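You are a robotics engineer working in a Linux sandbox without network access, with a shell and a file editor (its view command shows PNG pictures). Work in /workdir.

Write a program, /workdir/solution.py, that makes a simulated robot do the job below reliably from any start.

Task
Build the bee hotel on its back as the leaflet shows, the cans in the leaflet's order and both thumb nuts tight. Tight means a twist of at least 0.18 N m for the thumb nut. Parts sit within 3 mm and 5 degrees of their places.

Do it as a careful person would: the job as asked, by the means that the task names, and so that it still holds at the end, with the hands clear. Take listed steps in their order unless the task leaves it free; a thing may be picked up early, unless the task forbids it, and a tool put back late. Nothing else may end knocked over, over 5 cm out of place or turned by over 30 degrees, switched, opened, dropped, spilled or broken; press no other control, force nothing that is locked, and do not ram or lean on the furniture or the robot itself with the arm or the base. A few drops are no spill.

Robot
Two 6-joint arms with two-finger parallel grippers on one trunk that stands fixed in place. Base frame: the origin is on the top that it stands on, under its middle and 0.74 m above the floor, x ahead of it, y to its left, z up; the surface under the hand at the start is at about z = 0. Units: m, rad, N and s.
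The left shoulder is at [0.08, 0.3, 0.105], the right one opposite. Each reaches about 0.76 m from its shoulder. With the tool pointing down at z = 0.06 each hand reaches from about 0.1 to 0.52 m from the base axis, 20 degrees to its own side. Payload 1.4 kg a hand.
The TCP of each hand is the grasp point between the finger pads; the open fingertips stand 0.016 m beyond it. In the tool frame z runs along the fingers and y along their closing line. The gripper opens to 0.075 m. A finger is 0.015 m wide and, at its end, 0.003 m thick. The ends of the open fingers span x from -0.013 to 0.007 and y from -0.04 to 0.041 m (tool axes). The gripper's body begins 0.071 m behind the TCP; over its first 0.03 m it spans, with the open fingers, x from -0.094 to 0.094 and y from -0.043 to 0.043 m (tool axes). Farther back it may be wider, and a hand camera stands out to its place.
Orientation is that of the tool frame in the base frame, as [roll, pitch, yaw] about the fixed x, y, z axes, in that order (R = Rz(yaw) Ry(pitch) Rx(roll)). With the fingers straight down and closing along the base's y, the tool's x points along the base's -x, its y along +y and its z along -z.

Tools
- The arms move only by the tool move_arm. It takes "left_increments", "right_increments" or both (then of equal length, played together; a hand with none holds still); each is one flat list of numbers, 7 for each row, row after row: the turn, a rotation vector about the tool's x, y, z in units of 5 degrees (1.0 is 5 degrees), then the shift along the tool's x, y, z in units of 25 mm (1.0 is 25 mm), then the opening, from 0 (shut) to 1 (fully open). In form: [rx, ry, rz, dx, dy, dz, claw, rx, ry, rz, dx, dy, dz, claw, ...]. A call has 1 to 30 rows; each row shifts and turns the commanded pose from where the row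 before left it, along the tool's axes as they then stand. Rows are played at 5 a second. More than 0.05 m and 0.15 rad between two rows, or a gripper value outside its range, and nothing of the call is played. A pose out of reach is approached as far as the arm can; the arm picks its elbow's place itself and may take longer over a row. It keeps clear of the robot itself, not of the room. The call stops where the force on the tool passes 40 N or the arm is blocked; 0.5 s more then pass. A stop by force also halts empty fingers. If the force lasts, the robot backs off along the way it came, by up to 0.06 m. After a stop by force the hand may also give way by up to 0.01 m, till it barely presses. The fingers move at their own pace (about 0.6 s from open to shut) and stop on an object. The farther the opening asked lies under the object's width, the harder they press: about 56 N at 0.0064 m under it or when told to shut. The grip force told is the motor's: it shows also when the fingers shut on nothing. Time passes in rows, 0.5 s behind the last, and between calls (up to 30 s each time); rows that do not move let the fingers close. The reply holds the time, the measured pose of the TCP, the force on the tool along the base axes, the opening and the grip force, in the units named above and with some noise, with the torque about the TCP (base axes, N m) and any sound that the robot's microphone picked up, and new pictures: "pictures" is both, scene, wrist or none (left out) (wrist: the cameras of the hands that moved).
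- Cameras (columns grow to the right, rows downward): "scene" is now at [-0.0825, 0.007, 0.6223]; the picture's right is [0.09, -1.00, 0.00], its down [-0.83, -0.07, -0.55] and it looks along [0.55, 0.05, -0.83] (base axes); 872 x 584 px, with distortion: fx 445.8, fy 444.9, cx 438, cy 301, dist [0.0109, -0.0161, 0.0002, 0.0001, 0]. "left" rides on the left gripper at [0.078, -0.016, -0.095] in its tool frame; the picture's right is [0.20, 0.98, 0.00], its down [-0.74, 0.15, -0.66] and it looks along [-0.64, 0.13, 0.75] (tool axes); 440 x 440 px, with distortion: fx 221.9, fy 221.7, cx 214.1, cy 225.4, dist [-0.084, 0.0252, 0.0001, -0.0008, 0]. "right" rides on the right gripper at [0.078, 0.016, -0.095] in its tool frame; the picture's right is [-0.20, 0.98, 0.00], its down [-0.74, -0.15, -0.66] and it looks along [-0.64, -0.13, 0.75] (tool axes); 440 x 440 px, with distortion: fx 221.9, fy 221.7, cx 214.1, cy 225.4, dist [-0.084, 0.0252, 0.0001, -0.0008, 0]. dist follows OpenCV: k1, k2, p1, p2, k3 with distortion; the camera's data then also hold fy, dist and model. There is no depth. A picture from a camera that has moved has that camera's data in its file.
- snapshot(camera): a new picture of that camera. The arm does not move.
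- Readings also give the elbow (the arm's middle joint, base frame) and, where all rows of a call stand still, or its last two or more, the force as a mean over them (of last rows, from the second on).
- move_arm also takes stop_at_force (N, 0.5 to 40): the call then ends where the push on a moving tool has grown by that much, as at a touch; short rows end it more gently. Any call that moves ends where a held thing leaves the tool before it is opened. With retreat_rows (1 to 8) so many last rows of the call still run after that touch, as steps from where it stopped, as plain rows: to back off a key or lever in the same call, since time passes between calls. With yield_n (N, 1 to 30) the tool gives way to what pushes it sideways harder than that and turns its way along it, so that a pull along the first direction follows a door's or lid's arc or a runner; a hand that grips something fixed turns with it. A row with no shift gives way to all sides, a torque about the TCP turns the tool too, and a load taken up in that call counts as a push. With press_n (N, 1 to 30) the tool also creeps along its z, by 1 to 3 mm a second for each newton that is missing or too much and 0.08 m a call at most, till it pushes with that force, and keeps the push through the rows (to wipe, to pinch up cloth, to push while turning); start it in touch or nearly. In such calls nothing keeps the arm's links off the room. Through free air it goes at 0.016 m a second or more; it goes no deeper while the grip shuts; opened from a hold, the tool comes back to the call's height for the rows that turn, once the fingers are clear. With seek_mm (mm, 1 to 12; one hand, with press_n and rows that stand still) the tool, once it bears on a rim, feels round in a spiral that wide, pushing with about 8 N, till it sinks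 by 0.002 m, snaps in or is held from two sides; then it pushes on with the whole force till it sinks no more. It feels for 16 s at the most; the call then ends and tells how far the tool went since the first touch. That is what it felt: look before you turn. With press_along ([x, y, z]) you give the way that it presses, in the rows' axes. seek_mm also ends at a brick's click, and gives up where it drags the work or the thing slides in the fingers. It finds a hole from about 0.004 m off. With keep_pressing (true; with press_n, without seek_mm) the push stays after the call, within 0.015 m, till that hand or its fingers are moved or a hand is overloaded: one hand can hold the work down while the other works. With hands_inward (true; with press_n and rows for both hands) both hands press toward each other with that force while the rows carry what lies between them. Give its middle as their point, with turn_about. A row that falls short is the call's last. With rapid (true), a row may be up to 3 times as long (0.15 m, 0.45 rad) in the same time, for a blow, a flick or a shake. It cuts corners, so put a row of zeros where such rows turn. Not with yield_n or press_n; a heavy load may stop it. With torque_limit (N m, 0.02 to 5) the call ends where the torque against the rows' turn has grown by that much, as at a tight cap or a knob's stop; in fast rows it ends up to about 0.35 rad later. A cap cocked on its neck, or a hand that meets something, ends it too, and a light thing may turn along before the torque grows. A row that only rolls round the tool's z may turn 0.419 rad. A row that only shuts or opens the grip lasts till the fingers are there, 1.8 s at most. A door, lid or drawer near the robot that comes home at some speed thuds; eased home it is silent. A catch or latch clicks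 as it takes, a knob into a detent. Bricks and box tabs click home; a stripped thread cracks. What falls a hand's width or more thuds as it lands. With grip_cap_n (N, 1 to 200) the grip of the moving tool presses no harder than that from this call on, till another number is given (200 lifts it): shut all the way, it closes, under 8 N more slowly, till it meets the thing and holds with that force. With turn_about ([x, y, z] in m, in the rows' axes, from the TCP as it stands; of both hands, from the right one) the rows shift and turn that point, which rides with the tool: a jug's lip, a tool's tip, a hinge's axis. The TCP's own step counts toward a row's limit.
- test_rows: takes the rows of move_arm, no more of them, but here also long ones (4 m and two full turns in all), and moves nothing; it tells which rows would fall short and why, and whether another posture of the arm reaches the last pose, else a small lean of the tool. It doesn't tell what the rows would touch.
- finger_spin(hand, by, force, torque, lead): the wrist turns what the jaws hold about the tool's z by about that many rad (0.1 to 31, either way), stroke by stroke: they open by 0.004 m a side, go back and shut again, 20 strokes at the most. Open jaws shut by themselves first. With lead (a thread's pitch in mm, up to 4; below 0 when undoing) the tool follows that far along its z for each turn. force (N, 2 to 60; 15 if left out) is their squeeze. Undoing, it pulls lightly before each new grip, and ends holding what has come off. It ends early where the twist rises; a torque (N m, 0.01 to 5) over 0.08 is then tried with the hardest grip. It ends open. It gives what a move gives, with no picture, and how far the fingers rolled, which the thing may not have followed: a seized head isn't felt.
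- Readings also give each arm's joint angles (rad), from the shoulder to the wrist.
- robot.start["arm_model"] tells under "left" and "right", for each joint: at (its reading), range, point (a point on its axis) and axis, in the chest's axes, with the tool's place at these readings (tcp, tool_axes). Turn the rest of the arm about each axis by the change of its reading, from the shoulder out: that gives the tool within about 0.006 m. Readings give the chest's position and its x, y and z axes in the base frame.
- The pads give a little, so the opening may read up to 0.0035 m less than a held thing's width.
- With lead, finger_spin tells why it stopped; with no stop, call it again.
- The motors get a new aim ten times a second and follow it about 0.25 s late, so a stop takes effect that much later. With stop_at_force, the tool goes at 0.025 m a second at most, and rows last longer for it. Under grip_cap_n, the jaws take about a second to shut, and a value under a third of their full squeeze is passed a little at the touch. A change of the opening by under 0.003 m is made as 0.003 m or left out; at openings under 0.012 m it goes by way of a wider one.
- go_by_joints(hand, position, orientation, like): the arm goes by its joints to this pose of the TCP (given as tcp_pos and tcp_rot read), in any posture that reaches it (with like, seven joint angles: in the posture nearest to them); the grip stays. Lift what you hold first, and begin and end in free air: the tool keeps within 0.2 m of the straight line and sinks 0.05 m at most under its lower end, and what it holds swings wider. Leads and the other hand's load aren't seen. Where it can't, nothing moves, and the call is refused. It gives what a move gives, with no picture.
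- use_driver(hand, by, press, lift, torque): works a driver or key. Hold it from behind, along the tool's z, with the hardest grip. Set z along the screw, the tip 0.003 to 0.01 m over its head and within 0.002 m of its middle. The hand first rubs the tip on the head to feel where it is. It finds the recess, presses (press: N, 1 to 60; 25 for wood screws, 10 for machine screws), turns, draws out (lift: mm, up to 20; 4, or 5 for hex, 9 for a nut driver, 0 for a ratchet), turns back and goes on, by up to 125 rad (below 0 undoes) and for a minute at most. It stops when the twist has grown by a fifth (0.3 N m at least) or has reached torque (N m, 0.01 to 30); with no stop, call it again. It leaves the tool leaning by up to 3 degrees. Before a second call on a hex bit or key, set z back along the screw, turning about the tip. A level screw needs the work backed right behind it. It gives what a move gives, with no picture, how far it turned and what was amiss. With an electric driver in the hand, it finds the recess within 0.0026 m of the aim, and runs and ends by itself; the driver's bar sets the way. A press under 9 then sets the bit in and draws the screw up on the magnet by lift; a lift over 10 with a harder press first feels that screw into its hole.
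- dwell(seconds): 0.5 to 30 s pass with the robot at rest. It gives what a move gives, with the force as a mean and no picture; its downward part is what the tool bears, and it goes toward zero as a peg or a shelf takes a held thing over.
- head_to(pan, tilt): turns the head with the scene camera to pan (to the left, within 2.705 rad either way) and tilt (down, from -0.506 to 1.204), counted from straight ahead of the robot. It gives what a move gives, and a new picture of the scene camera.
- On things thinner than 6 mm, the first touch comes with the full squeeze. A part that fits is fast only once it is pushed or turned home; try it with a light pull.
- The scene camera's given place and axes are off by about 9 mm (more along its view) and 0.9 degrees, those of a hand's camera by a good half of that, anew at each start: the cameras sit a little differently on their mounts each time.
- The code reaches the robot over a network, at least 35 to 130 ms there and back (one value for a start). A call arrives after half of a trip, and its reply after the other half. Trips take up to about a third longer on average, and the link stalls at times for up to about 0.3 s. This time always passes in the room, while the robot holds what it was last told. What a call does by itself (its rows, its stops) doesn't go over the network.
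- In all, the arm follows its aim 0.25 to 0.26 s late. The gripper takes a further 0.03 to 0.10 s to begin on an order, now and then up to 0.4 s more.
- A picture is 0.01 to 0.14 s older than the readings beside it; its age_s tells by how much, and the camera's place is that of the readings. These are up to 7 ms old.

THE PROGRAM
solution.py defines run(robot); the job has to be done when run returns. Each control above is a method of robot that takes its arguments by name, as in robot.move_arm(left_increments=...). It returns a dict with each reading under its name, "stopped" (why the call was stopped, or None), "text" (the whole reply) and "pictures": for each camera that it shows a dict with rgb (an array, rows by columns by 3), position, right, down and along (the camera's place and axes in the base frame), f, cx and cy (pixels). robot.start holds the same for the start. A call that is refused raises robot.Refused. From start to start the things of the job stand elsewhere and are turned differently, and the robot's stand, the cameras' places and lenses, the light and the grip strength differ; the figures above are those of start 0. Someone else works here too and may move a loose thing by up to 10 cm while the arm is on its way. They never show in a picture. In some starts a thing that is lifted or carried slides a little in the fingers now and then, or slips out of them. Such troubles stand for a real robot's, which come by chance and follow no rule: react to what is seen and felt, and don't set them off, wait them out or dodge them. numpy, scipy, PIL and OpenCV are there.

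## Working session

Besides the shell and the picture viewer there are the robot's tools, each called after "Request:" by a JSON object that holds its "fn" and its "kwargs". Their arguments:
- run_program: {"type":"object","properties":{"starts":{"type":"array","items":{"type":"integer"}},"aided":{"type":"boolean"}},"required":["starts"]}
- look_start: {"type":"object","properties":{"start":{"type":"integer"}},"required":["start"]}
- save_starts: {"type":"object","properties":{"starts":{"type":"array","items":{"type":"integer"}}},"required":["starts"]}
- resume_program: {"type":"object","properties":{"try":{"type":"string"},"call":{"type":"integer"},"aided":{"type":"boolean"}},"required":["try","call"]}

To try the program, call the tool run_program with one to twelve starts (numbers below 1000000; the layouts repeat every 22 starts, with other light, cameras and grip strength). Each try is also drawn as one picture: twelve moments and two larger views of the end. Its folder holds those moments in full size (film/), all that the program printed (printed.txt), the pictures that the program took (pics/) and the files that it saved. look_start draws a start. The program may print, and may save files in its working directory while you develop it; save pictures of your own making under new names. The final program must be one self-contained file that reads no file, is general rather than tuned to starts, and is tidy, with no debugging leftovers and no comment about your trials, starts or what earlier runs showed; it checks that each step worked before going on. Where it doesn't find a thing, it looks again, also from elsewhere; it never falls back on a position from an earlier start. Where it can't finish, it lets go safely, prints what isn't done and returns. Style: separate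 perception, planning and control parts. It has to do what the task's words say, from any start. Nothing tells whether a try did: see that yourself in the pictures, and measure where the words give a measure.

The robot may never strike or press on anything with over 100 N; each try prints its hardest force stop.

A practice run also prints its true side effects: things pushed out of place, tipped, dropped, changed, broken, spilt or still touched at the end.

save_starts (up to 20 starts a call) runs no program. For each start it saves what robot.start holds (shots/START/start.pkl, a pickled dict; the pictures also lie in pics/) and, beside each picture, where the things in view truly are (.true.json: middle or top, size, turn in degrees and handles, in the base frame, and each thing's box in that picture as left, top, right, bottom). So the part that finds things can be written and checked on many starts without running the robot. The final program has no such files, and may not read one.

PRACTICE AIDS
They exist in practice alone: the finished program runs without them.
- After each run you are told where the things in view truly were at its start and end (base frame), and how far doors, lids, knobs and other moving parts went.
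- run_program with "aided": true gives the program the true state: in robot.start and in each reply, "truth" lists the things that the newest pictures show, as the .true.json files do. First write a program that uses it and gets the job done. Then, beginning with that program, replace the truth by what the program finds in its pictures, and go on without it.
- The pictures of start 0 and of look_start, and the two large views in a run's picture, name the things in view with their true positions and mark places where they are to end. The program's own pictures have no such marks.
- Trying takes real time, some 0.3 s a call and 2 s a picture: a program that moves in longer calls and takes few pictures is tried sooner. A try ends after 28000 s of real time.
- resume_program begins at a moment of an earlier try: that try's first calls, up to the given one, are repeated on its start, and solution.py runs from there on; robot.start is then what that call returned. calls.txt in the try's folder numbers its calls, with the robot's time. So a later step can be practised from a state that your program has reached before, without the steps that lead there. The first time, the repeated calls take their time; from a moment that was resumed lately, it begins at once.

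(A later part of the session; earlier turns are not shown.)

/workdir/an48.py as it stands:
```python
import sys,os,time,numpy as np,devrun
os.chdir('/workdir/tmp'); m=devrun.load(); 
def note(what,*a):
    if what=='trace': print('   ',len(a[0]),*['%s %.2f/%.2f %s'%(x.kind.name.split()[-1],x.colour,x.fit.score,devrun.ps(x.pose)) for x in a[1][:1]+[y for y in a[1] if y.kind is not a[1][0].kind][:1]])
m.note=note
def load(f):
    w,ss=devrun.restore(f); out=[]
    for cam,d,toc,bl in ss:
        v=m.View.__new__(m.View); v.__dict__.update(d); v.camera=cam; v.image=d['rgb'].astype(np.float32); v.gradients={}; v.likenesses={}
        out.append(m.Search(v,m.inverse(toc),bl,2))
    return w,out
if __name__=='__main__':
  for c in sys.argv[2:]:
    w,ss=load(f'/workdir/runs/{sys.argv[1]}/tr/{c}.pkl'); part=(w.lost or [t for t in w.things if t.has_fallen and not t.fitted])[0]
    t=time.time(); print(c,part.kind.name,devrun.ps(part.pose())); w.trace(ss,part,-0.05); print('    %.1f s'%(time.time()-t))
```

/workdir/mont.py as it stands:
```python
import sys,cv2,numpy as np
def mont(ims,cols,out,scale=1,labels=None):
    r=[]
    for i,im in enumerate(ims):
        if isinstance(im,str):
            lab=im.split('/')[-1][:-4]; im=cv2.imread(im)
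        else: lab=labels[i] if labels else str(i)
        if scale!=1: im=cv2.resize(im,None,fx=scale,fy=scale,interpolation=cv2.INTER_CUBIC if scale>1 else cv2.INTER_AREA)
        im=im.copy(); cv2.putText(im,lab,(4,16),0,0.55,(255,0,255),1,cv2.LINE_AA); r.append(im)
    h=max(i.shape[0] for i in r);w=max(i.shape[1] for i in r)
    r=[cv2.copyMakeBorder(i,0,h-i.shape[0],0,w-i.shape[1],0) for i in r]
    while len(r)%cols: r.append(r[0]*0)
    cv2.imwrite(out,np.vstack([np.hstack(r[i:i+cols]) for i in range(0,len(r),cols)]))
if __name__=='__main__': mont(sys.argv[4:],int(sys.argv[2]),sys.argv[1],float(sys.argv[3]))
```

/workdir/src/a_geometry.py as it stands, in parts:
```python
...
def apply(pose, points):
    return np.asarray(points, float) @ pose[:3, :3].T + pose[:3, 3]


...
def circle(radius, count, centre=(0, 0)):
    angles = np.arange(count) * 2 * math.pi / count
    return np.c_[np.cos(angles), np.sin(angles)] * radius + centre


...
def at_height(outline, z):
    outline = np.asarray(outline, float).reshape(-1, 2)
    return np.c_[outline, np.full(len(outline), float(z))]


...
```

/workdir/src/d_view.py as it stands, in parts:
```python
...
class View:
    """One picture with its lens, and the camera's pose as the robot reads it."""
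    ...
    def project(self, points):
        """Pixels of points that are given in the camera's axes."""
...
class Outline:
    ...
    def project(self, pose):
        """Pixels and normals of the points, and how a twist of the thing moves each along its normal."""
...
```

Request:
{"fn": "resume_program", "kwargs": {"try": "runs/052_start100", "call": 38}}

```text
start 100: the program ran to its end; ended at 534 s after 271 calls; force stops 0; side effects: none; picture: runs/057_start100/film.png
truly, at the start (base frame, m): bee hotel frame middle [0.349, 0.09, 0.039], turned -90.0 degrees; divider board middle [0.423, 0.355, 0.031], turned -95.0 degrees; divider board middle [0.474, 0.35, 0.031], turned -95.0 degrees; cane block middle [0.335, 0.336, 0.031], turned -84.0 degrees; bamboo cane middle [0.258, -0.059, 0.042], turned -87.0 degrees; bamboo cane middle [0.3, -0.057, 0.042], turned -87.0 degrees; bamboo cane middle [0.261, -0.103, 0.042], turned -87.0 degrees; bamboo cane middle [0.303, -0.101, 0.042], turned -87.0 degrees; bamboo cane middle [0.263, -0.147, 0.042], turned -87.0 degrees; bamboo cane middle [0.305, -0.145, 0.042], turned -87.0 degrees; bamboo cane middle [0.265, -0.191, 0.042], turned -87.0 degrees; bamboo cane middle [0.307, -0.189, 0.042], turned -87.0 degrees; nesting can middle [0.132, 0.046, 0.036], turned -75.0 degrees; nesting can middle [0.361, 0.482, 0.036], turned -21.0 degrees; nesting can middle [0.133, 0.203, 0.036], turned 13.0 degrees; drilled log middle [0.187, -0.14, 0.027], turned 22.0 degrees
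truly, at the end (base frame, m): bee hotel frame middle [0.349, 0.09, 0.039], turned -89.0 degrees; divider board middle [0.294, 0.088, 0.033], turned -89.0 degrees; divider board middle [0.36, 0.091, 0.033], turned 90.0 degrees; cane block middle [0.326, 0.09, 0.041], turned 90.0 degrees; bamboo cane middle [0.258, -0.059, 0.042], turned -87.0 degrees; bamboo cane middle [0.3, -0.057, 0.042], turned -87.0 degrees; bamboo cane middle [0.261, -0.103, 0.042], turned -87.0 degrees; bamboo cane middle [0.303, -0.101, 0.042], turned -87.0 degrees; bamboo cane middle [0.263, -0.147, 0.042], turned -87.0 degrees; bamboo cane middle [0.305, -0.145, 0.042], turned -87.0 degrees; bamboo cane middle [0.265, -0.191, 0.042], turned -87.0 degrees; bamboo cane middle [0.307, -0.189, 0.042], turned -87.0 degrees; nesting can middle [0.133, 0.043, 0.036], turned -75.0 degrees; nesting can middle [0.361, 0.482, 0.036], turned -21.0 degrees; nesting can middle [0.133, 0.203, 0.036], turned 13.0 degrees; drilled log middle [0.187, -0.14, 0.027], turned 22.0 degrees
Trying again: the fingers do not get down beside the divider on its end.
Trying again: the divider on its end has moved.
[]
calls 294 clock 533.8 real 372 cpu 73
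```

```bash
cd /workdir && cat > an53.py <<'EOF'
import sys,os,numpy as np,cv2,devrun
from an48 import m,load
from mont import mont
m.View.earlier=None
w,ss=load('/workdir/runs/056_start101/tr/549.pkl')
ims=[]
for s in ss[:4]:
    k=4; im=cv2.resize(s.view.rgb[:,:,::-1].copy(),None,fx=k,fy=k,interpolation=cv2.INTER_CUBIC)
    def dots(P,col):
        for p in s.view.project(m.apply(s.to_camera,P)): cv2.circle(im,tuple(np.round((p+.5)*k-.5).astype(int).tolist()),1,col,-1)
    for r,z,c,col in eval(sys.argv[1]): dots(m.at_height(m.circle(r,60,c),z),col)
    c=(s.view.project(m.apply(s.to_camera,np.array([[10,0,20.]])))[0]*k).astype(int); c=np.clip(c,330,440*k-330)
    ims.append(im[c[1]-330:c[1]+330,c[0]-330:c[0]+330])
mont(ims,2,'/workdir/tmp/m.png')
EOF
python3 an53.py "[(56,0,(0,0),(0,0,255)),(56,45,(0,0),(0,255,0))]"; sed -n 1,167p src/b_shape.py | grep -n "class Relief" -A60
```

```text
16:class Relief:
17-    """The height of the highest of some solids over each square mm of the table."""
18-
19-    CORNER, SIZE = np.array([-150, -800]), np.array([900, 1600])
20-
21-    def __init__(self, placed):
22-        self.heights = np.zeros(self.SIZE, np.uint8)
23-        for solid, pose in placed:
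24-            self.raise_to(solid, pose)
25-
26-    def cells(self, points):
27-        return np.clip(points[..., :2] - (self.CORNER - 0.5), 0, self.SIZE - 1).astype(np.int32)
28-
29-    def raise_to(self, solid, pose):
30-        corners = apply(pose, solid.corners)
31-        cells = self.cells(corners)
32-        low, high = cells.min(0), cells.max(0) + 1
33-        mask = np.zeros(high - low, np.uint8)
34-        cv2.fillConvexPoly(mask, cv2.convexHull(np.ascontiguousarray((cells - low)[:, ::-1])), 1)
35-        x, y = np.ogrid[low[0]:high[0], low[1]:high[1]]
36-        top = np.full(mask.shape, min(corners[:, 2].max(), 255))
37-        for a, b, c, d in solid.planes @ inverse(pose):
38-            if c > 0.3:
39-                top = np.minimum(top, -(a * (x + self.CORNER[0]) + b * (y + self.CORNER[1]) + d) / c)
40-        window = self.heights[low[0]:high[0], low[1]:high[1]]
41-        np.maximum(window, (np.maximum(top, 0) + 0.5).astype(np.uint8) * mask, out=window)
42-
43-    def rested(self, poses, points):
44-        """The poses, each lowered till one of some points rests; and how far its least supported side hangs free."""
45-        points, poses, near = apply_each(poses, points).astype(np.float32), poses.copy(), np.ones((5, 5), np.uint8)
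46-        cells = tuple(np.moveaxis(self.cells(points), -1, 0))
47-        rises = (cv2.erode(self.heights, near)[cells] - points[..., 2]).max(1)
48-        gaps = points[..., 2] + rises[:, None] - cv2.dilate(self.heights, near, iterations=2)[cells]
49-        offsets = points[..., :2] - points[..., :2].mean(1, keepdims=True)
50-        hangs = [np.where(offsets @ side > -1, gaps, np.inf).min(1) for side in np.float32(circle(1, 6))]
51-        poses[:, 2, 3] += rises
52-        return poses, np.max(hangs, 0).clip(0)
53-
54-
55-class Shape:
56-    """The model of a thing: convex solids, and the edges and coloured spots that a camera sees on it."""
57-
58-    def __init__(self):
59-        self.solids, self.rods, self.strokes = [], [], []
60-        self.from_above = None      # a shape that takes its place for an eye on its axis
61-        self.spots, self.normals, self.paints = np.zeros((0, 3)), np.zeros((0, 3)), np.zeros(0, str)
62-
63-    def add_spots(self, points, normals, paint):
64-        points = np.reshape(points, (-1, 3))
65-        self.spots = np.vstack([self.spots, points])
66-        self.normals = np.vstack([self.normals, np.broadcast_to(normals, points.shape)])
67-        self.paints = np.r_[self.paints, [paint] * len(points)]
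68-
69-    def keep_spots(self, keep):
70-        self.spots, self.normals, self.paints = self.spots[keep], self.normals[keep], self.paints[keep]
71-
72-    def add_line(self, start, end, weight=1.0):
73-        start, end = np.asarray(start, float), np.asarray(end, float)
74-        count = max(2, min(20, int(np.linalg.norm(end - start) / 4)))
75-        points = start + np.outer((np.arange(count) + 1) / (count + 1), end - start)
76-        self.strokes.append((points, np.tile(unit(end - start), (count, 1)), weight, 0))
```

View /workdir/tmp/m.png

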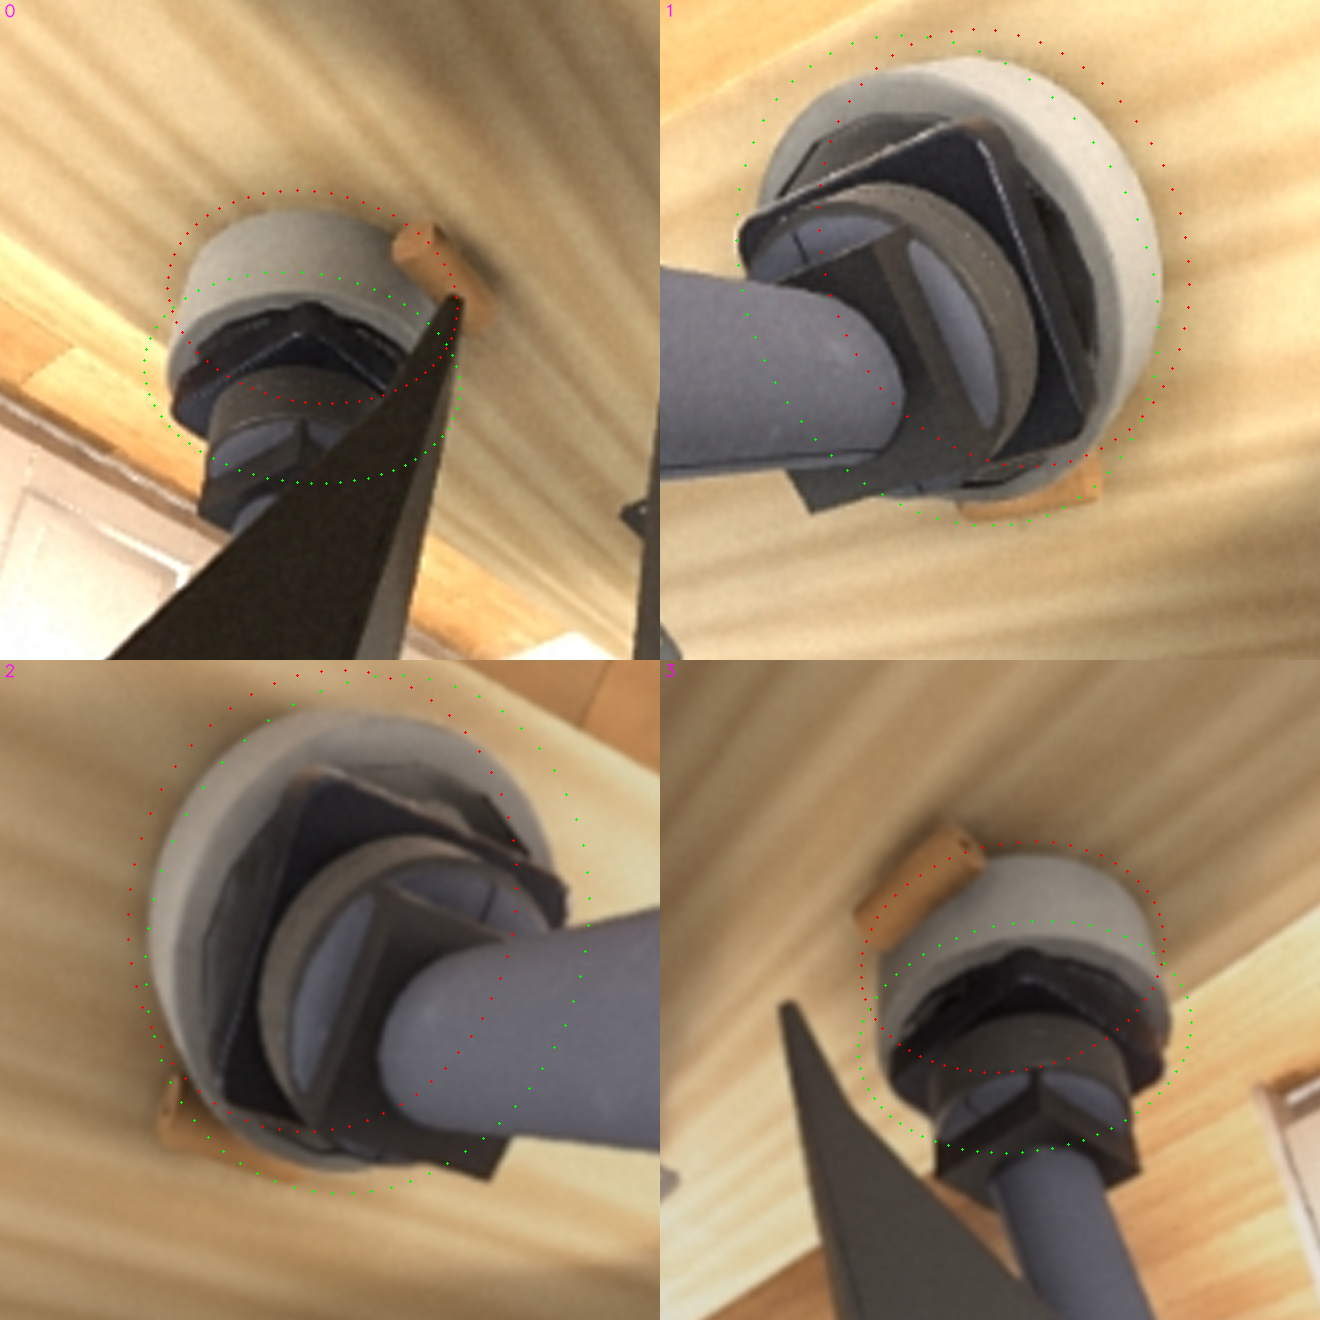

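```bash
cd /workdir; ls; wc -l src/*.py; ls bak; ls runs | tail -20
```

```text
__pycache__
an1.py
an10.py
an11.py
an12.py
an13.py
an14.py
an15.py
an16.py
an17.py
an18.py
an19.py
an2.py
an20.py
an21.py
an22.py
an23.py
an24.py
an25.py
an26.py
an27.py
an28.py
an29.py
an3.py
an30.py
an31.py
an32.py
an33.py
an34.py
an35.py
an36.py
an37.py
an38.py
an39.py
an4.py
an40.py
an41.py
an42.py
an43.py
an44.py
an45.py
an46.py
an47.py
an48.py
an49.py
an5.py
an50.py
an51.py
an52.py
an53.py
an6.py
an7.py
an8.py
an9.py
ba.py
bak
build.py
crop.py
dev.py
devrun.py
ed.py
kin.py
lg.py
mkres.py
models_dev.py
mont.py
mv.py
off.py
offplan.py
offroute.py
ortho.py
pics
plot.py
replay.py
runs
shots
solution.py
src
start0
t1.py
t2.py
tmp
zoom.py
   169 src/a_geometry.py
   167 src/b_shape.py
   321 src/b_things.py
    80 src/c_linkage.py
   233 src/d_view.py
   149 src/e_search.py
   180 src/f_world.py
   454 src/g_scene.py
   438 src/h_plan.py
   143 src/i_control.py
   427 src/j_skills.py
   272 src/k_job.py
  3033 total
solution_ctx7.py
src_ctx10a
src_ctx11a
src_ctx12a
src_ctx12b
src_ctx13a
src_ctx14a
src_ctx14b
src_ctx15a
src_ctx7
src_ctx9a
048_start3
048_start5
048_start8
049_start8
050_start8
051_start8
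052_start100
052_start101
052_start102
052_start103
053_start100
053_start101
053_start104
053_start105
053_start106
053_start107
054_start100
055_start100
056_start101
057_start100
```

```bash
cd /workdir; cat src/b_things.py; cat src/g_scene.py
```

```text
# ======================================================================================
# The kit. A thing's origin is the middle of its foot; the frame's x points to the gable.
# ======================================================================================

FLOOR, POCKET, SHELF, WALL, STUD_TOP = 10.0, 26.3, 42.5, 56.0, 76.8     # heights in the frame
SLOTS = (-54.8, 11.2)
CORK_HOLES = ((33.9, 53.9), (33.9, -53.9))
LOG_HOLE = (45.8, 0.0)
STUDS = ((87.3, 45.0), (87.3, -45.0))
CAN_SPOTS = ((-86.8, 55.8), (-86.8, 0.0), (-86.8, -55.8))   # left to right, as the leaflet draws them
BLOCK_HOLES = [(x * 13.45, y * 21.0) for x in (1, -1) for y in (3, 1, -1, -3)]
RACK_HOLES = [(x * 21.0, y * 22.0, 6.0) for x in (1, -1) for y in (3, 1, -1, -3)]
STAND_SLOTS = [(-26.0, 0.0, 8.0), (26.0, 0.0, 8.0)]
ROOF_THICKNESS = 14.0
THREAD, THREAD_PITCH, THREAD_MOUTH = 5.7, 1.0, 1.9      # a nut's way down its stud, and how far it sinks before that
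BLOCK_SPOT, BLOCK_HOLE_DEPTH = (-21.8, 0.0), 40.0
CAN_COLOURS = ("red", "yellow", "blue")
CAN_DRAWINGS = ((75, 138, 18, 52), (130, 185, 106, 142))    # where the leaflet shows the cans in their places
TURN_STEP = 15 * DEG


def frame_shape():
    shape = Shape()
    outer = np.array([(-126.5, -97), (58.2, -97), (126, 0), (58.2, 97), (-126.5, 97)])
    inner = np.array([(-114.8, -84.8), (51.7, -84.8), (111.5, 0), (51.7, 84.8), (-114.8, 84.8)])
    for i in range(5):
        shape.add_slab([outer[i - 1], outer[i], inner[i], inner[i - 1]], 0, WALL, "cedar", 45)
    shape.add_slab(inner, 0, FLOOR, "cedar", 45)
    shape.add_slab(rectangle(16.5, 74, -70.3, 70.3), 0, SHELF, "cedar", 45)
    shape.add_walls(outer, 1.5, WALL)
    shape.add_path(inner[1:4], WALL)
    shape.add_path(inner[[4, 0]], WALL)
    shape.add_line((74, -45, SHELF), (74, 45, SHELF))
    for side in (-1, 1):
        cheeks = [slot + half for slot in SLOTS for half in (-4.35, 4.35)]
        notches = zip(np.repeat(cheeks, 2), side * np.array([84.8, 89.8, 89.8, 84.8] * 2))
        shape.add_path([(-114.8, side * 84.8), *notches, (51.7, side * 84.8)], WALL)
        for x in cheeks:
            shape.add_line((x, side * 84.8, FLOOR), (x, side * 84.8, WALL), 0.5)
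        shape.add_line((16.5, side * 70.3, SHELF), (55, side * 70.3, SHELF))
    for centre, radius in zip((*CORK_HOLES, LOG_HOLE), (10.95, 10.95, 23.65)):
        shape.add_ring(centre, radius, SHELF)
    for stud in STUDS:
        shape.add_rod(3.05, WALL, STUD_TOP, None, centre=stud, end_weights=(0, 1))
    return shape


def box_shape(depth, length, height, paint, **options):
    shape = Shape()
    shape.add_box(depth, length, height, paint, **options)
    return shape


def block_shape():
    shape = box_shape(56.2, 168, 62, "pine", foot=1.5)
    for hole in BLOCK_HOLES:
        shape.add_hole(hole, 8.47, 62)
    return shape


def cane_shape():
    shape = Shape()
    shape.add_rod(7.88, 1.2, 72, "bamboo", end_weights=(1, 0))
    shape.add_ring((0, 0), 7.4, 71.6)
    shape.add_ring((0, 0), 4.85, 72, 0.25, dark=1)
    return shape


def can_shape(colour):
    shape = Shape()
    shape.add_rod(26.2, 1.5, 72, colour, "reeds", end_weights=(0.6, 0))
    shape.add_ring((0, 0), 25.0, 72, dark=1)
    return shape


def cork_shape():
    shape = Shape()
    shape.add_rod(10.35, 2, 45, "cork")
    shape.add_hole((0, 0), 2.5, 45)
    return shape


def log_shape():
    shape = Shape()
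    shape.add_rod(22.8, 3.5, 54, "bark", "pine")
    shape.add_hole((0, 0), 2.8, 54)
    return shape


def roof_shape():
    shape = Shape()
    outline = np.array([(52.1, 0), (-23.4, 107.8), (-55.2, 107.8), (20.3, 0), (-55.2, -107.8), (-23.4, -107.8)])
    shape.add_slab(outline[:4], 0, ROOF_THICKNESS, "green")
    shape.add_slab(outline[[3, 4, 5, 0]], 0, ROOF_THICKNESS, "green")
    shape.add_walls(outline, 0, ROOF_THICKNESS, 0.6)
    for _, y in STUDS:
        shape.add_ring((0, y), 3.3, ROOF_THICKNESS, dark=1)
    return shape


def nut_shape(rim=12.1):
    """From the side its flat top stands out, and from above the wider knurl."""
    shape = Shape()
    shape.from_above = nut_shape(12.8) if rim < 12.8 else None
    shape.add_rod(12.95, 3.5, 14, "brass", end_weights=(0.6, 0))
    shape.add_rod(8, 0, 3.5, None, end_weights=(0.6, 0))
    shape.add_ring((0, 0), rim, 14)
    shape.add_hole((0, 0), 3.0, 14)
    return shape


def fallen_nut_shape():
    """With the edges that show from the side and from below."""
    shape = Shape()
    shape.add_rod(12.95, 5.2, 13.6, "brass")
    shape.add_rod(8, 0, 5.2, None, end_weights=(0.3, 0))
    shape.add_ring((0, 0), 2.8, 0, dark=-1)
    shape.add_hole((0, 0), 3.0, 13.6)
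    shape.add_spots(np.vstack([at_height(circle(6, 5), 0), at_height(circle(10, 5), 5.2)]), -UP, "brass")
    shape.add_spots(at_height(circle(1, 3), 0), -UP, "hole")
    return shape


def on_leaflet(places):
    """Points of the leaning A3 sheet, given as (to the left of its middle, up from its foot)."""
    places = np.asarray(places, float)
    return places[..., :1] * (0, 1, 0) + places[..., 1:] * (math.sin(30 * DEG), 0, math.cos(30 * DEG)) + 2 * UP


def leaflet_shape():
    shape, facing = Shape(), (-math.cos(30 * DEG), 0, math.sin(30 * DEG))
    sheet = on_leaflet(rectangle(-210, 210, 0, 298))
    shape.solids.append(Solid(np.vstack([sheet, sheet * (1, 1, 0) + (5, 0, 0)])))
    outlines = [rectangle(-210, 210, 0, 298)[[0, 1, 2, 3, 0]],
                [(134, 62), (139, 35), (139, 26), (87, 12), (66, 53)], [(-73, 53), (-73, 10), (-124, 10), (-124, 53)],
                [(-71, 58), (-99, 79), (-127, 58)]]
    steps = [(y, z) for y in (151, 50, -50, -151) for z in (219, 131)]
    outlines += [np.add(step, [(16, 21), (32, -10), (32, -20), (-14, -31), (-29, 1)]) for step in steps]
    for corners in map(on_leaflet, outlines):
        for start, end in zip(corners, corners[1:]):
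            shape.add_line(start, end)
    for centre in [*steps, (102, 47), (-99, 40)]:
        shape.add_spots(on_leaflet(np.add(centre, [(-16, 8), (20, -15), (-8, -20), (2, 15)])), facing, "print")
        shape.add_spots(on_leaflet(np.add(centre, [(-42, 0), (41, 12), (25, -31), (-35, -22)])), facing, "paper")
    margins = [(y, 286) for y in range(-190, 40, 40)] + [(185, 30), (0, 30), (-185, 30)]
    shape.add_spots(on_leaflet(margins), facing, "paper")
    shape.add_spots(on_leaflet([(118, 78), (90, 83), (69, 65), (-78, 61), (-99, 74), (-120, 61)]), facing, "green")
    return shape


@dataclass(eq=False)
class Kind:
    name: str
    shape: Shape
    period: float = 0.0         # the turn after which it looks the same; 0 for a round thing
    count: int = 1
    least: tuple = (0.5, 0.55)  # the colour score and the edge score at which it counts as found
    contents: tuple = ()        # (kind, place) of what stands in it at first
    width: float = 0.0          # between the fingers
    depth: float = 0.0          # how far the fingertips reach below its top
    mass: float = 0.0           # kg
    lead_in: float = 2.0        # how far off sideways it still finds its seat
    holds: tuple = ((0.0, 0.0, 0.0),)   # where to grip it: x, y and the heading along the fingers' faces
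    roomy: bool = False         # whether its seat leaves it room to stand off its place
    twist: float = 0.0          # how far it is turned in its seat before it is let go
    righted: "Kind" = None      # what a fallen part becomes by a quarter turn towards standing
    quarter: np.ndarray = None  # the axes of that kind in its own

    @property
    def upright(self):
        return self.righted.upright if self.righted else self

    @property
    def standing(self):
        """The axes of the upright kind in its own."""
        return self.quarter @ self.righted.standing if self.righted else np.eye(4)

    @property
    def height(self):
        return self.shape.corners()[:, 2].max()

    @property
    def foot(self):
        """The corners of its foot; just the middle for a round thing."""
        corners = self.shape.corners()
        return corners[corners[:, 2] < 0.1] if self.period else np.zeros((1, 3))

    def turns(self):
        """The turns about its axis that leave it the same."""
        return level_poses([(0, 0, yaw) for yaw in np.arange(0, 2 * math.pi - 1e-6, self.period or TURN_STEP)])


def tipped(kind, name, yaw, period, depth, holds, shape=None):
    """The form of a fallen part from which a quarter turn about its y axis leads to a kind, turned by yaw."""
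    rotation = turn([0, 90 * DEG, 0]) @ turn([0, 0, yaw])
    corners = kind.shape.corners() @ rotation.T
    low, high = corners.min(0), corners.max(0)
    quarter = pose_of(rotation, -(low + high) / 2 * (1, 1, 0) - low[2] * UP)
    shape, holds = Shape().with_contents([(shape or kind.shape, quarter)]), itertools.product(holds, [0], (0, math.pi))
    return replace(kind, name=f"{kind.upright.name} {name}", shape=shape, period=period, width=high[1] - low[1],
                   depth=depth, holds=tuple(holds), twist=0.0, righted=kind, quarter=quarter)


def with_underside(kind, paint):
    shape = kind.shape.with_contents([])
    shape.add_spots(at_height(np.vstack([circle(0.39 * kind.width, 10), circle(1, 3)]), 0), -UP, paint)
    return shape


def fallen_rod(kind, shape=None):
    """A round part on its side and, given a shape that tells its ends apart, on its head."""
    radius, end = kind.width / 2, kind.height / 2 - min(0.3 * kind.height, 12)
    period, depth = math.pi * (2 if shape else 1), radius + min(radius - 1.5, 11)
    lying = tipped(kind, "on its side", 0, period, depth, (end, 0, -end), shape)
    return (lying, tipped(lying, "on its head", 0, 0, max(kind.depth, 12.5), [0])) if shape else (lying,)


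def fallen_box(kind, period, depth):
    """A long part on its end, and on the side that it can only leave by way of that."""
    end = tipped(kind, "on its end", 90 * DEG, period, 70, [kind.height / 2 - 10])
    return end, tipped(end, "on its side", 90 * DEG, period, depth, (10, 35, -35))


DIVIDER = Kind("divider", box_shape(8.1, 177.6, 45, "pine", foot=0.7), math.pi, 2, (0.4, 0.5),
               width=8.1, depth=11.5, mass=0.035, lead_in=1.0, holds=((0, -16, 90 * DEG),))
BLOCK = Kind("block", block_shape(), math.pi, 1, (0.5, 0.66),
             width=56.2, depth=14, mass=0.25, holds=((0, 0, 90 * DEG),))
CANE = Kind("cane", cane_shape(), 0, 8, width=15.7, depth=15, mass=0.008, lead_in=1.6)
CANS = {colour: Kind(f"{colour} can", can_shape(colour), 0, 1, (0.45, 0.58),
                     width=52.4, depth=20, mass=0.06, roomy=True) for colour in CAN_COLOURS}
CORK = Kind("cork", cork_shape(), 0, 2, (0.65, 0.55), width=20.7, depth=11, mass=0.004)
LOG = Kind("log", log_shape(), 0, 1, (0.55, 0.6), width=45.6, depth=18, mass=0.05)
ROOF = Kind("roof", roof_shape(), 2 * math.pi, 1, (0.42, 0.6), width=26.0, depth=11.5, mass=0.05, lead_in=1.0,
            holds=tuple((36.2 - 0.7 * y, side * y, side * -55 * DEG + back)
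                        for y in (24, 70) for side in (-1, 1) for back in (0, math.pi)))
NUT = Kind("thumb nut", nut_shape(), 0, 2, (0.6, 0.6), width=25.9, depth=10.5, mass=0.03, lead_in=0.8, twist=30 * DEG)
FRAME = Kind("frame", frame_shape(), 2 * math.pi, 1, (0.5, 0.6))
LEAFLET = Kind("leaflet", leaflet_shape(), 2 * math.pi, 1, (0.4, 0.45))
RACK = Kind("rack", box_shape(80, 180, 26, "grey"), math.pi, 1, (0.45, 0.55),
            tuple((CANE, hole) for hole in RACK_HOLES))
STAND = Kind("stand", box_shape(90, 100, 22, "grey", pitch=12), math.pi, 1, (0.33, 0.48),
             tuple((DIVIDER, slot) for slot in STAND_SLOTS))
ON_THE_TABLE = (FRAME, LEAFLET, RACK, BLOCK, STAND, ROOF, *CANS.values(), LOG, NUT, CORK)
FALLEN = {DIVIDER: fallen_box(DIVIDER, math.pi, 7), BLOCK: fallen_box(BLOCK, 2 * math.pi, 20), ROOF: (),
          CANE: fallen_rod(CANE), LOG: fallen_rod(LOG), CORK: fallen_rod(CORK, with_underside(CORK, "cork")),
          NUT: fallen_rod(NUT, fallen_nut_shape()),
          **{can: fallen_rod(can, with_underside(can, colour)) for colour, can in CANS.items()}}


# ======================================================================================
# The robot's body. The gripper is given in the tool's axes, x towards its camera.
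# ======================================================================================

HANDS = ("left", "right")
FINGERTIP = 16.0
FULL_OPENING, FULL_GRIP = 75.0, 200
FIXTURES = [Solid.prism(circle(56, 12), 0, 45),
            Solid(np.vstack([at_height(circle(32, 12), 45), at_height(circle(32, 12, (-125, 0)), 400)])),
            *(Solid.prism(rectangle(24, 96, y - 102, y + 102), 0, 6) for y in (-300, 300)),
            *(Solid.prism(circle(50, 12, (60, y)), 0, 140) for y in (-300, 300))]
# Hulls round the plates on which the arms stand.
ARM_FEET = [Solid([*at_height(rectangle(24, 96, y - 102, y + 102), 0), *at_height(circle(36, 12, (60, y)), 70)])
            for y in (-300, 300)]
# Capsules that the robot keeps its hands out of: two ends and a radius.
BODY_ZONES = [((44, 0, 0), (-172, 0, 500), 39), ((0, 0, 28), (0, 0, 30), 71),
              *(((61, y, 0), (61, y, 139), 60) for y in (-300, 300)),
              *(((65, y - 80, 41), (65, y + 80, 41), 51) for y in (-300, 300))]


def other_hand(hand):
    return HANDS[1 - HANDS.index(hand)]


@functools.lru_cache(maxsize=None)
def gripper_solids(opening):
    """Two tips, two finger roots, the rail, the motor and the camera."""
    def finger(side, sections):
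        return Solid([(x, side * (opening / 2 + y), z) for z, back, thickness in sections
                      for x, y in ((7.5, 0), (7.5, thickness), (back, 0), (back, thickness / 2))])

    tips = [finger(side, [(FINGERTIP, -5, 2.8), (-13.5, -30, 7.6)]) for side in (-1, 1)]
    roots = [finger(side, [(-13.5, -30, 7.6), (-52, -64, 25), (-71, -70, 25)]) for side in (-1, 1)]
    camera = ((58, -75), (94, -85), (100, -118), (-10, -135), (-10, -100))
    return (*tips, *roots, Solid.prism(rectangle(-108, 5, -50, 50), -101, -69),
            Solid.prism(circle(36, 8, (-44, 0)), -200, -100), Solid([(x, y, z) for y in (-40, 40) for x, z in camera]))


def guard_points(hand, opening):
    """The points of a gripper that must not enter a zone round the robot's body."""
    flank = ((-5, opening / 2 + 12, -7), (-43, opening / 2 + 26, -48), (-79, 50, -70), (-5, 50, -60))
    across = [(x, side * y, z) for x, y, z in flank for side in (-1, 0, 1)]
    return np.array([*across, (-22, 0, -206), (80, -18 if hand == "left" else 18, -118)], float)


def finger_shape(hand, opening):
    """The edges by which a hand's camera sees its own fingers."""
    shape, near = Shape(), -1 if hand == "left" else 1
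    for side, outer, inner in (
            (near, [(6.6, 2.8, 14), (6.7, 7.6, -13.4), (6.7, 25.2, -55.6), (6.4, 25.3, -63.8)], (-0.6, 2.5)),
            (-near, [(6.6, 3.0, 14), (7.1, 7.4, -13.7), (6.7, 23.1, -50.3), (5.3, 24.7, -63.3)], (-0.3, 2.5))):
        for path in (outer, [(-6.0, inner[0], 12), (-52.8, inner[1], -40)]):
            corners = (np.array(path) + (0, opening / 2, 0)) * (1, side, 1)
            for start, end in zip(corners, corners[1:]):
< truncated lines 306-538 >
... pose, slopes = self.belief.relative(owner, part)
        slope = np.r_[np.cross(point, pose[2, :3]), pose[2, :3]] / 0.7
        miss = (height - apply(pose, point)[2]) / 0.7
        self.belief.fuse(slopes, np.zeros((6, 6)), np.outer(slope, slope), slope * miss)

    def see_fingers(self, view):
        """Learns from its fingers where a hand's camera sits."""
        camera, tool = self.cameras[view.camera], self.tools[view.camera]
        expected, slopes = self.belief.relative(camera, tool)
        floor = spread(0.15, 0.8)
        fit = best_fit(view, finger_shape(view.camera, tool.opening), expected, self.belief.doubt(slopes) + floor, [])
        note("fingers", view, fit)  #dev
        if fit and fit.score > 0.6 and fit.surprise < 30:
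            self.fuse(camera, tool, fit, floor)

    def see(self, view, thing, leeways=()):
        """Fits a thing near where it is believed, with more and more leeway if need be. None if it is out of sight."""
        camera, tool = self.cameras[view.camera], self.tools.get(view.camera)
        shape, own = thing.kind.shape, [thing]
        if thing.kind.contents:
            shape, own = self.whole_shape(thing.kind, thing), self.with_riders(thing)
        expected, slopes = self.belief.relative(camera, thing)
        floor = PICTURE_FLOOR * (100 if thing.kind is LEAFLET else 1)
        prior, blockers = self.belief.doubt(slopes) + floor, self.blockers(view.camera, own)
        fit, granted = best_fit(view, shape, expected, prior, blockers), 0
        if fit is None:
            return None
        note(thing, view, fit, expected)  #dev
        least = min(0.85 * thing.kind.least[1], 0.36 if thing.kind.righted else 0.47)
        mover = thing.lineage()[0] if thing.is_snug() else thing
        jolt = slopes[:, tool.span] @ tool.JOLT @ slopes[:, tool.span].T if tool else 0
        slide = slopes[:, mover.span] @ mover.leeway() @ slopes[:, mover.span].T
        for leeway in leeways:
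            if fit.count >= 30 and (fit.score < (least if thing.parent else 0.62) or fit.surprise > 20):
                looser = best_fit(view, shape, expected, prior + jolt + leeway ** 2 * slide, blockers, 30)
                note(thing, view, looser, expected, "loose", leeway)  #dev
                gain = max(0.1, 1.4 / math.sqrt(fit.count)) if thing.parent or fit.score >= least else 0.1
                far = looser and not thing.parent and np.linalg.norm((looser.pose - expected)[:3, 3]) > 12
                needed = thing.kind.least[1] + 0.05 if far else least + 0.03
                if looser and looser.score > max(needed, fit.score + (gain if fit.surprise < 25 else -0.01)):
                    fit, granted = looser, leeway
        if fit.score < least or fit.surprise > 40:
            return False if fit.count >= 30 else None
        if granted:
            self.belief.loosen(mover.span, granted ** 2 * mover.leeway())
            if tool and thing.parent is not tool:
                self.belief.loosen(tool.span, tool.JOLT)
        self.fuse(camera, thing, fit, floor)
        return not (tool and thing.has_fallen and not thing.parent and self.turn_round(view, thing))

    def turn_round(self, view, part):
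        """Swaps the ends of a part on the table if the view shows it the other way round; gives whether it does."""
        forms = [part.kind.upright, *FALLEN.get(part.kind.upright, ())]
        if len(forms) < 3 or not part.kind.shape.rods or part.kind.upright is NUT:
            return False
        if self.shows_top(view, part) in (None, part.faces(self.cameras[view.camera].pose()[:3, 3])):
            return False
        part.reframe(level_pose(0, 0, 0, math.pi))
        part.kind = forms[2 - forms.index(part.kind)]
        return True

    def shows_top(self, view, part):
        """Whether the end of a round part that faces the camera has the holes of its top; None if that is unclear."""
        kind, camera = part.kind.upright, self.cameras[view.camera].pose()
        pose, height = inverse(camera) @ part.pose() @ part.kind.standing, kind.height * part.faces(camera[:3, 3])
        rings = [circle(share * kind.width / 2, 16) for share in (0.05, 0.15, 0.3, 0.45, 0.6)]
        face = apply(pose, at_height(rings, height))
        facing = unit(inverse(pose)[:3, 3] - height * UP)[2] * (1 if height else -1)
        if facing < 0.3 or not (view.shows(face) & in_sight(face, self.blockers(view.camera, [part]))).all():
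            return None
        contrast = np.ptp(np.percentile(sample(view.tints, view.project(face))[:, 0], (8, 70)))
        note("ends", part.kind.name, bool(height), facing, contrast)  #dev
        return True if contrast > 0.3 else False if contrast < 0.16 else None

    def see_all(self, view, closely=()):
        """Refines the things on the table, and some others; gives for each whether it is where it is believed."""
        eye, overview = self.cameras[view.camera].pose()[:3, 3], view.camera == "scene"
        standing = [thing for thing in self.things if thing.parent is None
                    and (overview or thing in closely or np.linalg.norm(thing.top() - eye) < 420)]
        standing.sort(key=lambda thing: (thing.kind is not FRAME, thing.kind is LEAFLET,
                                         -thing.kind.shape.solids[0].radius))
        leeways = {thing: (1,) if overview or thing.kind is FRAME else () for thing in standing}
        leeways.update(dict.fromkeys(closely, (1, 3)))
        return {thing: self.see(view, thing, leeways[thing]) for thing in leeways}

    def whole_shape(self, kind, thing=None):
        """The shape with what stands in it: now, or at first if the thing is yet to be found."""
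        if thing:
            riders = [(other.kind.shape, inverse(thing.pose()) @ other.pose())
                      for other in self.with_riders(thing) if other is not thing]
        else:
            riders = [(part.shape, pose_of(None, place)) for part, place in kind.contents]
        return kind.shape.with_contents(riders) if riders else kind.shape

    def search_in(self, view, without=(), **options):
        """A search by colours, if this or an earlier picture of its camera has shown the table's colour."""
        search = Search(view, self.cameras[view.camera].pose(), self.blockers(view.camera, without), **options)
        if view.table_tint is None:
            if (tint := search.table_tint()) is not None:
                self.tints[view.camera] = np.float32(tint)
            view.table_tint = self.tints.get(view.camera)
        return None if view.table_tint is None else search

    def sightings(self, view, kind, thing=None, area=TABLE_AREA):
        """Where a kind of thing seems to stand in a view, best first, leaving out places that are taken."""
        own = self.with_riders(thing)
        search, shape, found = self.search_in(view, own), self.whole_shape(kind, thing), []
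        if not search:
            return found
        camera, slopes = self.cameras[view.camera].placed()
        yaws, lateral = (0, kind.period), spread((0.3, 0.3, 3 if kind.period else 0.01), (4, 4, 0.5))
        if kind is LEAFLET:
            yaws, lateral = (-0.6, 0.6), spread((0.3, 1, 3), (10, 10, 2))
        off_the_table = np.outer(*[[1, 1, 0, 0, 0, 1]] * 2)
        for colour, pose in search.candidates(shape, np.eye(4), yaws, area, kind.count + 3):
            if colour > 0.7 * kind.least[0] and self.is_free(shape, pose, own):
                expected = inverse(camera) @ pose
                prior = lateral + self.belief.doubt(adjoint(inverse(expected)) @ slopes) * off_the_table
                fit = best_fit(view, shape, expected, prior, search.blockers)
                if fit:
                    found.append(Sighting(kind, colour, fit, camera @ fit.pose))
        note("sightings", view, kind, found)  #dev
        return sorted(found, key=lambda sighting: -sighting.merit)

    def clearance(self, points, without):
        """How far some points stay out of the things and the robot's post."""
        others = [(solid, np.eye(4)) for solid in FIXTURES[:2]]
        others += [(solid, thing.pose()) for thing in self.things if thing not in without and thing.kind is not LEAFLET
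                   for solid in thing.kind.shape.solids]
        return min(solid.distance(apply(inverse(place), points)).min() for solid, place in others)

    def is_free(self, shape, pose, without=()):
        """Whether a shape has room on the table at this pose."""
        return self.clearance(at_height(apply(pose, shape.cores())[:, :2], 5), without) > 6

    def enter(self, kind, pose, thing=None):
        """Enters a new thing or a lost one, or the new place of a known one."""
        propped = is_propped(pose)
        doubt = spread(3, 4) if propped else spread((0.05, 0.05, 3 if kind.period else 0.01), (8, 8, 0.15))
        pose = pose if propped else flattened(pose)
        thing = thing or next((part for part in self.lost if part.kind.upright is kind.upright), None)
        if thing in self.lost:
            self.lost.remove(thing)
            self.things.append(thing)
        if thing:
            thing.kind, thing.propped = kind, propped
            thing.put(None, pose, doubt)
        else:
            thing = Thing(self.belief, kind, None, pose, doubt)
            self.things += [thing] + [Thing(self.belief, part, thing, pose_of(None, place), spread(0.4, 0.4))
                                      for part, place in kind.contents]
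            self.origins += [(new.kind, new.pose()[:3, 3]) for new in self.with_riders(thing)]
        return thing

    def adopt(self, view, sighting, thing=None):
        """Enters a sighting on the table, and ties it to the camera that has made it."""
        kind = sighting.kind
        thing = self.enter(kind, flattened(sighting.pose), thing)
        sheet = spread((0, 1, 0), (0, 0, 2)) * (kind is LEAFLET)
        self.belief.loosen(thing.span, spread((0, 0, 10 if kind.period else 0), (29, 29, 0)) + sheet)
        note("adopt", view, thing, sighting)  #dev
        self.fuse(self.cameras[view.camera], thing, sighting.fit, spread(0.5, 1.5))

    def is_mirage(self, sighting, searches):
        """Whether a lost part has been sought there in vain, or the place looks as it did before the part was lost."""
        def is_among(places, reach):
            return any(kind is sighting.kind and np.linalg.norm(place - sighting.pose[:3, 3]) < reach
                       for kind, place in places)

        spots = apply(sighting.pose, sighting.kind.shape.spots)
        changes = np.concatenate([search.changes(spots) for search in searches])
        unchanged = len(changes) > 0.3 * len(spots) and np.percentile(changes, 70) < 0.12
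        note("change", sighting.kind.name, sighting.pose, sighting.merit, len(changes) / len(spots), float(np.percentile(changes, 70))) if len(changes) and sighting.merit > -0.15 else None  #dev
        return is_among(self.mirages, 15) or (unchanged and not is_among(self.origins, 30))

    def discover(self, view, least_merit):
        """Adds the missing things that a view shows well enough."""
        for kind in self.missing():
            lost = any(part.kind.upright is kind for part in self.lost)
            forms = [kind, *FALLEN[kind]] if lost else [kind]
            sightings = [sighting for form in forms for sighting in self.sightings(view, form)]
            for sighting in sorted(sightings, key=lambda sighting: -sighting.merit):
                if (sighting.merit > least_merit and len(self.all_of(kind)) < kind.count
                        and self.is_free(sighting.kind.shape, sighting.pose)
                        and not (lost and self.is_mirage(sighting, [self.search_in(view)]))):
                    self.adopt(view, sighting)

    def trace(self, searches, part, least_merit):
        """Seeks a part in several views: where it is believed, in its holder, and round about, also on other things."""
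        relief, upright = Relief(self.obstacles([part])), part.kind.upright
        options, area = [(part.kind, part.pose())], area_round(part, 200)
        options += [(upright, holder.pose() @ pose_of(None, place))
                    for holder in self.things for kind, place in holder.kind.contents if kind is upright]
        for kind in (upright, *FALLEN[upright]):
            tilts = (60 * DEG, 0 if kind.shape.rods else 50 * DEG)
            options += [(kind, pose) for pose in propped_poses(searches, kind.shape, relief, tilts, area, 4)]
            options += [(kind, pose) for search in searches[::2] for _, pose in
                        search.candidates(kind.shape, np.eye(4), (0, kind.period), area, 2)]
        found = []
        for kind, pose in options:
            fit, pose = joint_fit(searches, kind.shape, pose)
            if fit and lean_of(pose) < 50 * DEG and self.clearance(apply(pose, kind.shape.cores()), [part]) > 0:
                colour = np.mean([search.colour_scores(kind.shape, pose[None]) for search in searches])
                found.append(Sighting(kind, colour, fit, pose))
        found = sorted((sighting for sighting in found if not self.is_mirage(sighting, searches)),
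                       key=lambda sighting: 0.05 * is_propped(sighting.pose) - sighting.merit)
        note("trace", searches, found, part)  #dev
        if found and found[0].merit > least_merit:
            self.enter(found[0].kind, found[0].pose, part)
        elif part in self.things:
            self.lose(part)

    def find_again(self, view, thing, reach):
        """Searches round the place where a thing has last been."""
        found = self.sightings(view, thing.kind, thing, area_round(thing, reach))
        if found and found[0].merit > 0:
            self.adopt(view, found[0], thing)
        return bool(found and found[0].merit > 0)

    def can_order(self, view):
        """The cans' colours from left to right as the leaflet draws them, if this view shows that."""
        search = Search(view, self.cameras[view.camera].pose(), self.blockers(view.camera, [self.one(LEAFLET)]))
        for area in CAN_DRAWINGS:
            places = grid(*area, 1.0).reshape(-1, 2)
            pixels, visible = search.visible(apply(self.one(LEAFLET).pose(), on_leaflet(places)))
            red, green, blue = np.log(sample(view.image, pixels) + 6).T
            marks = {"red": red - np.maximum(green, blue), "yellow": np.minimum(red, green) - blue, "blue": blue - red}
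            if visible.all():
                middles = {}
                for colour, mark in marks.items():
                    best = np.argsort(-mark)[:25]
                    middles[colour] = np.median(places[best, 0])
                order = sorted(middles, key=lambda colour: -middles[colour])
                gaps = -np.diff([middles[colour] for colour in order])
                note("order", view, middles)  #dev
                if gaps.min() > 8 and gaps.max() < 22:
                    return order
        return None
```

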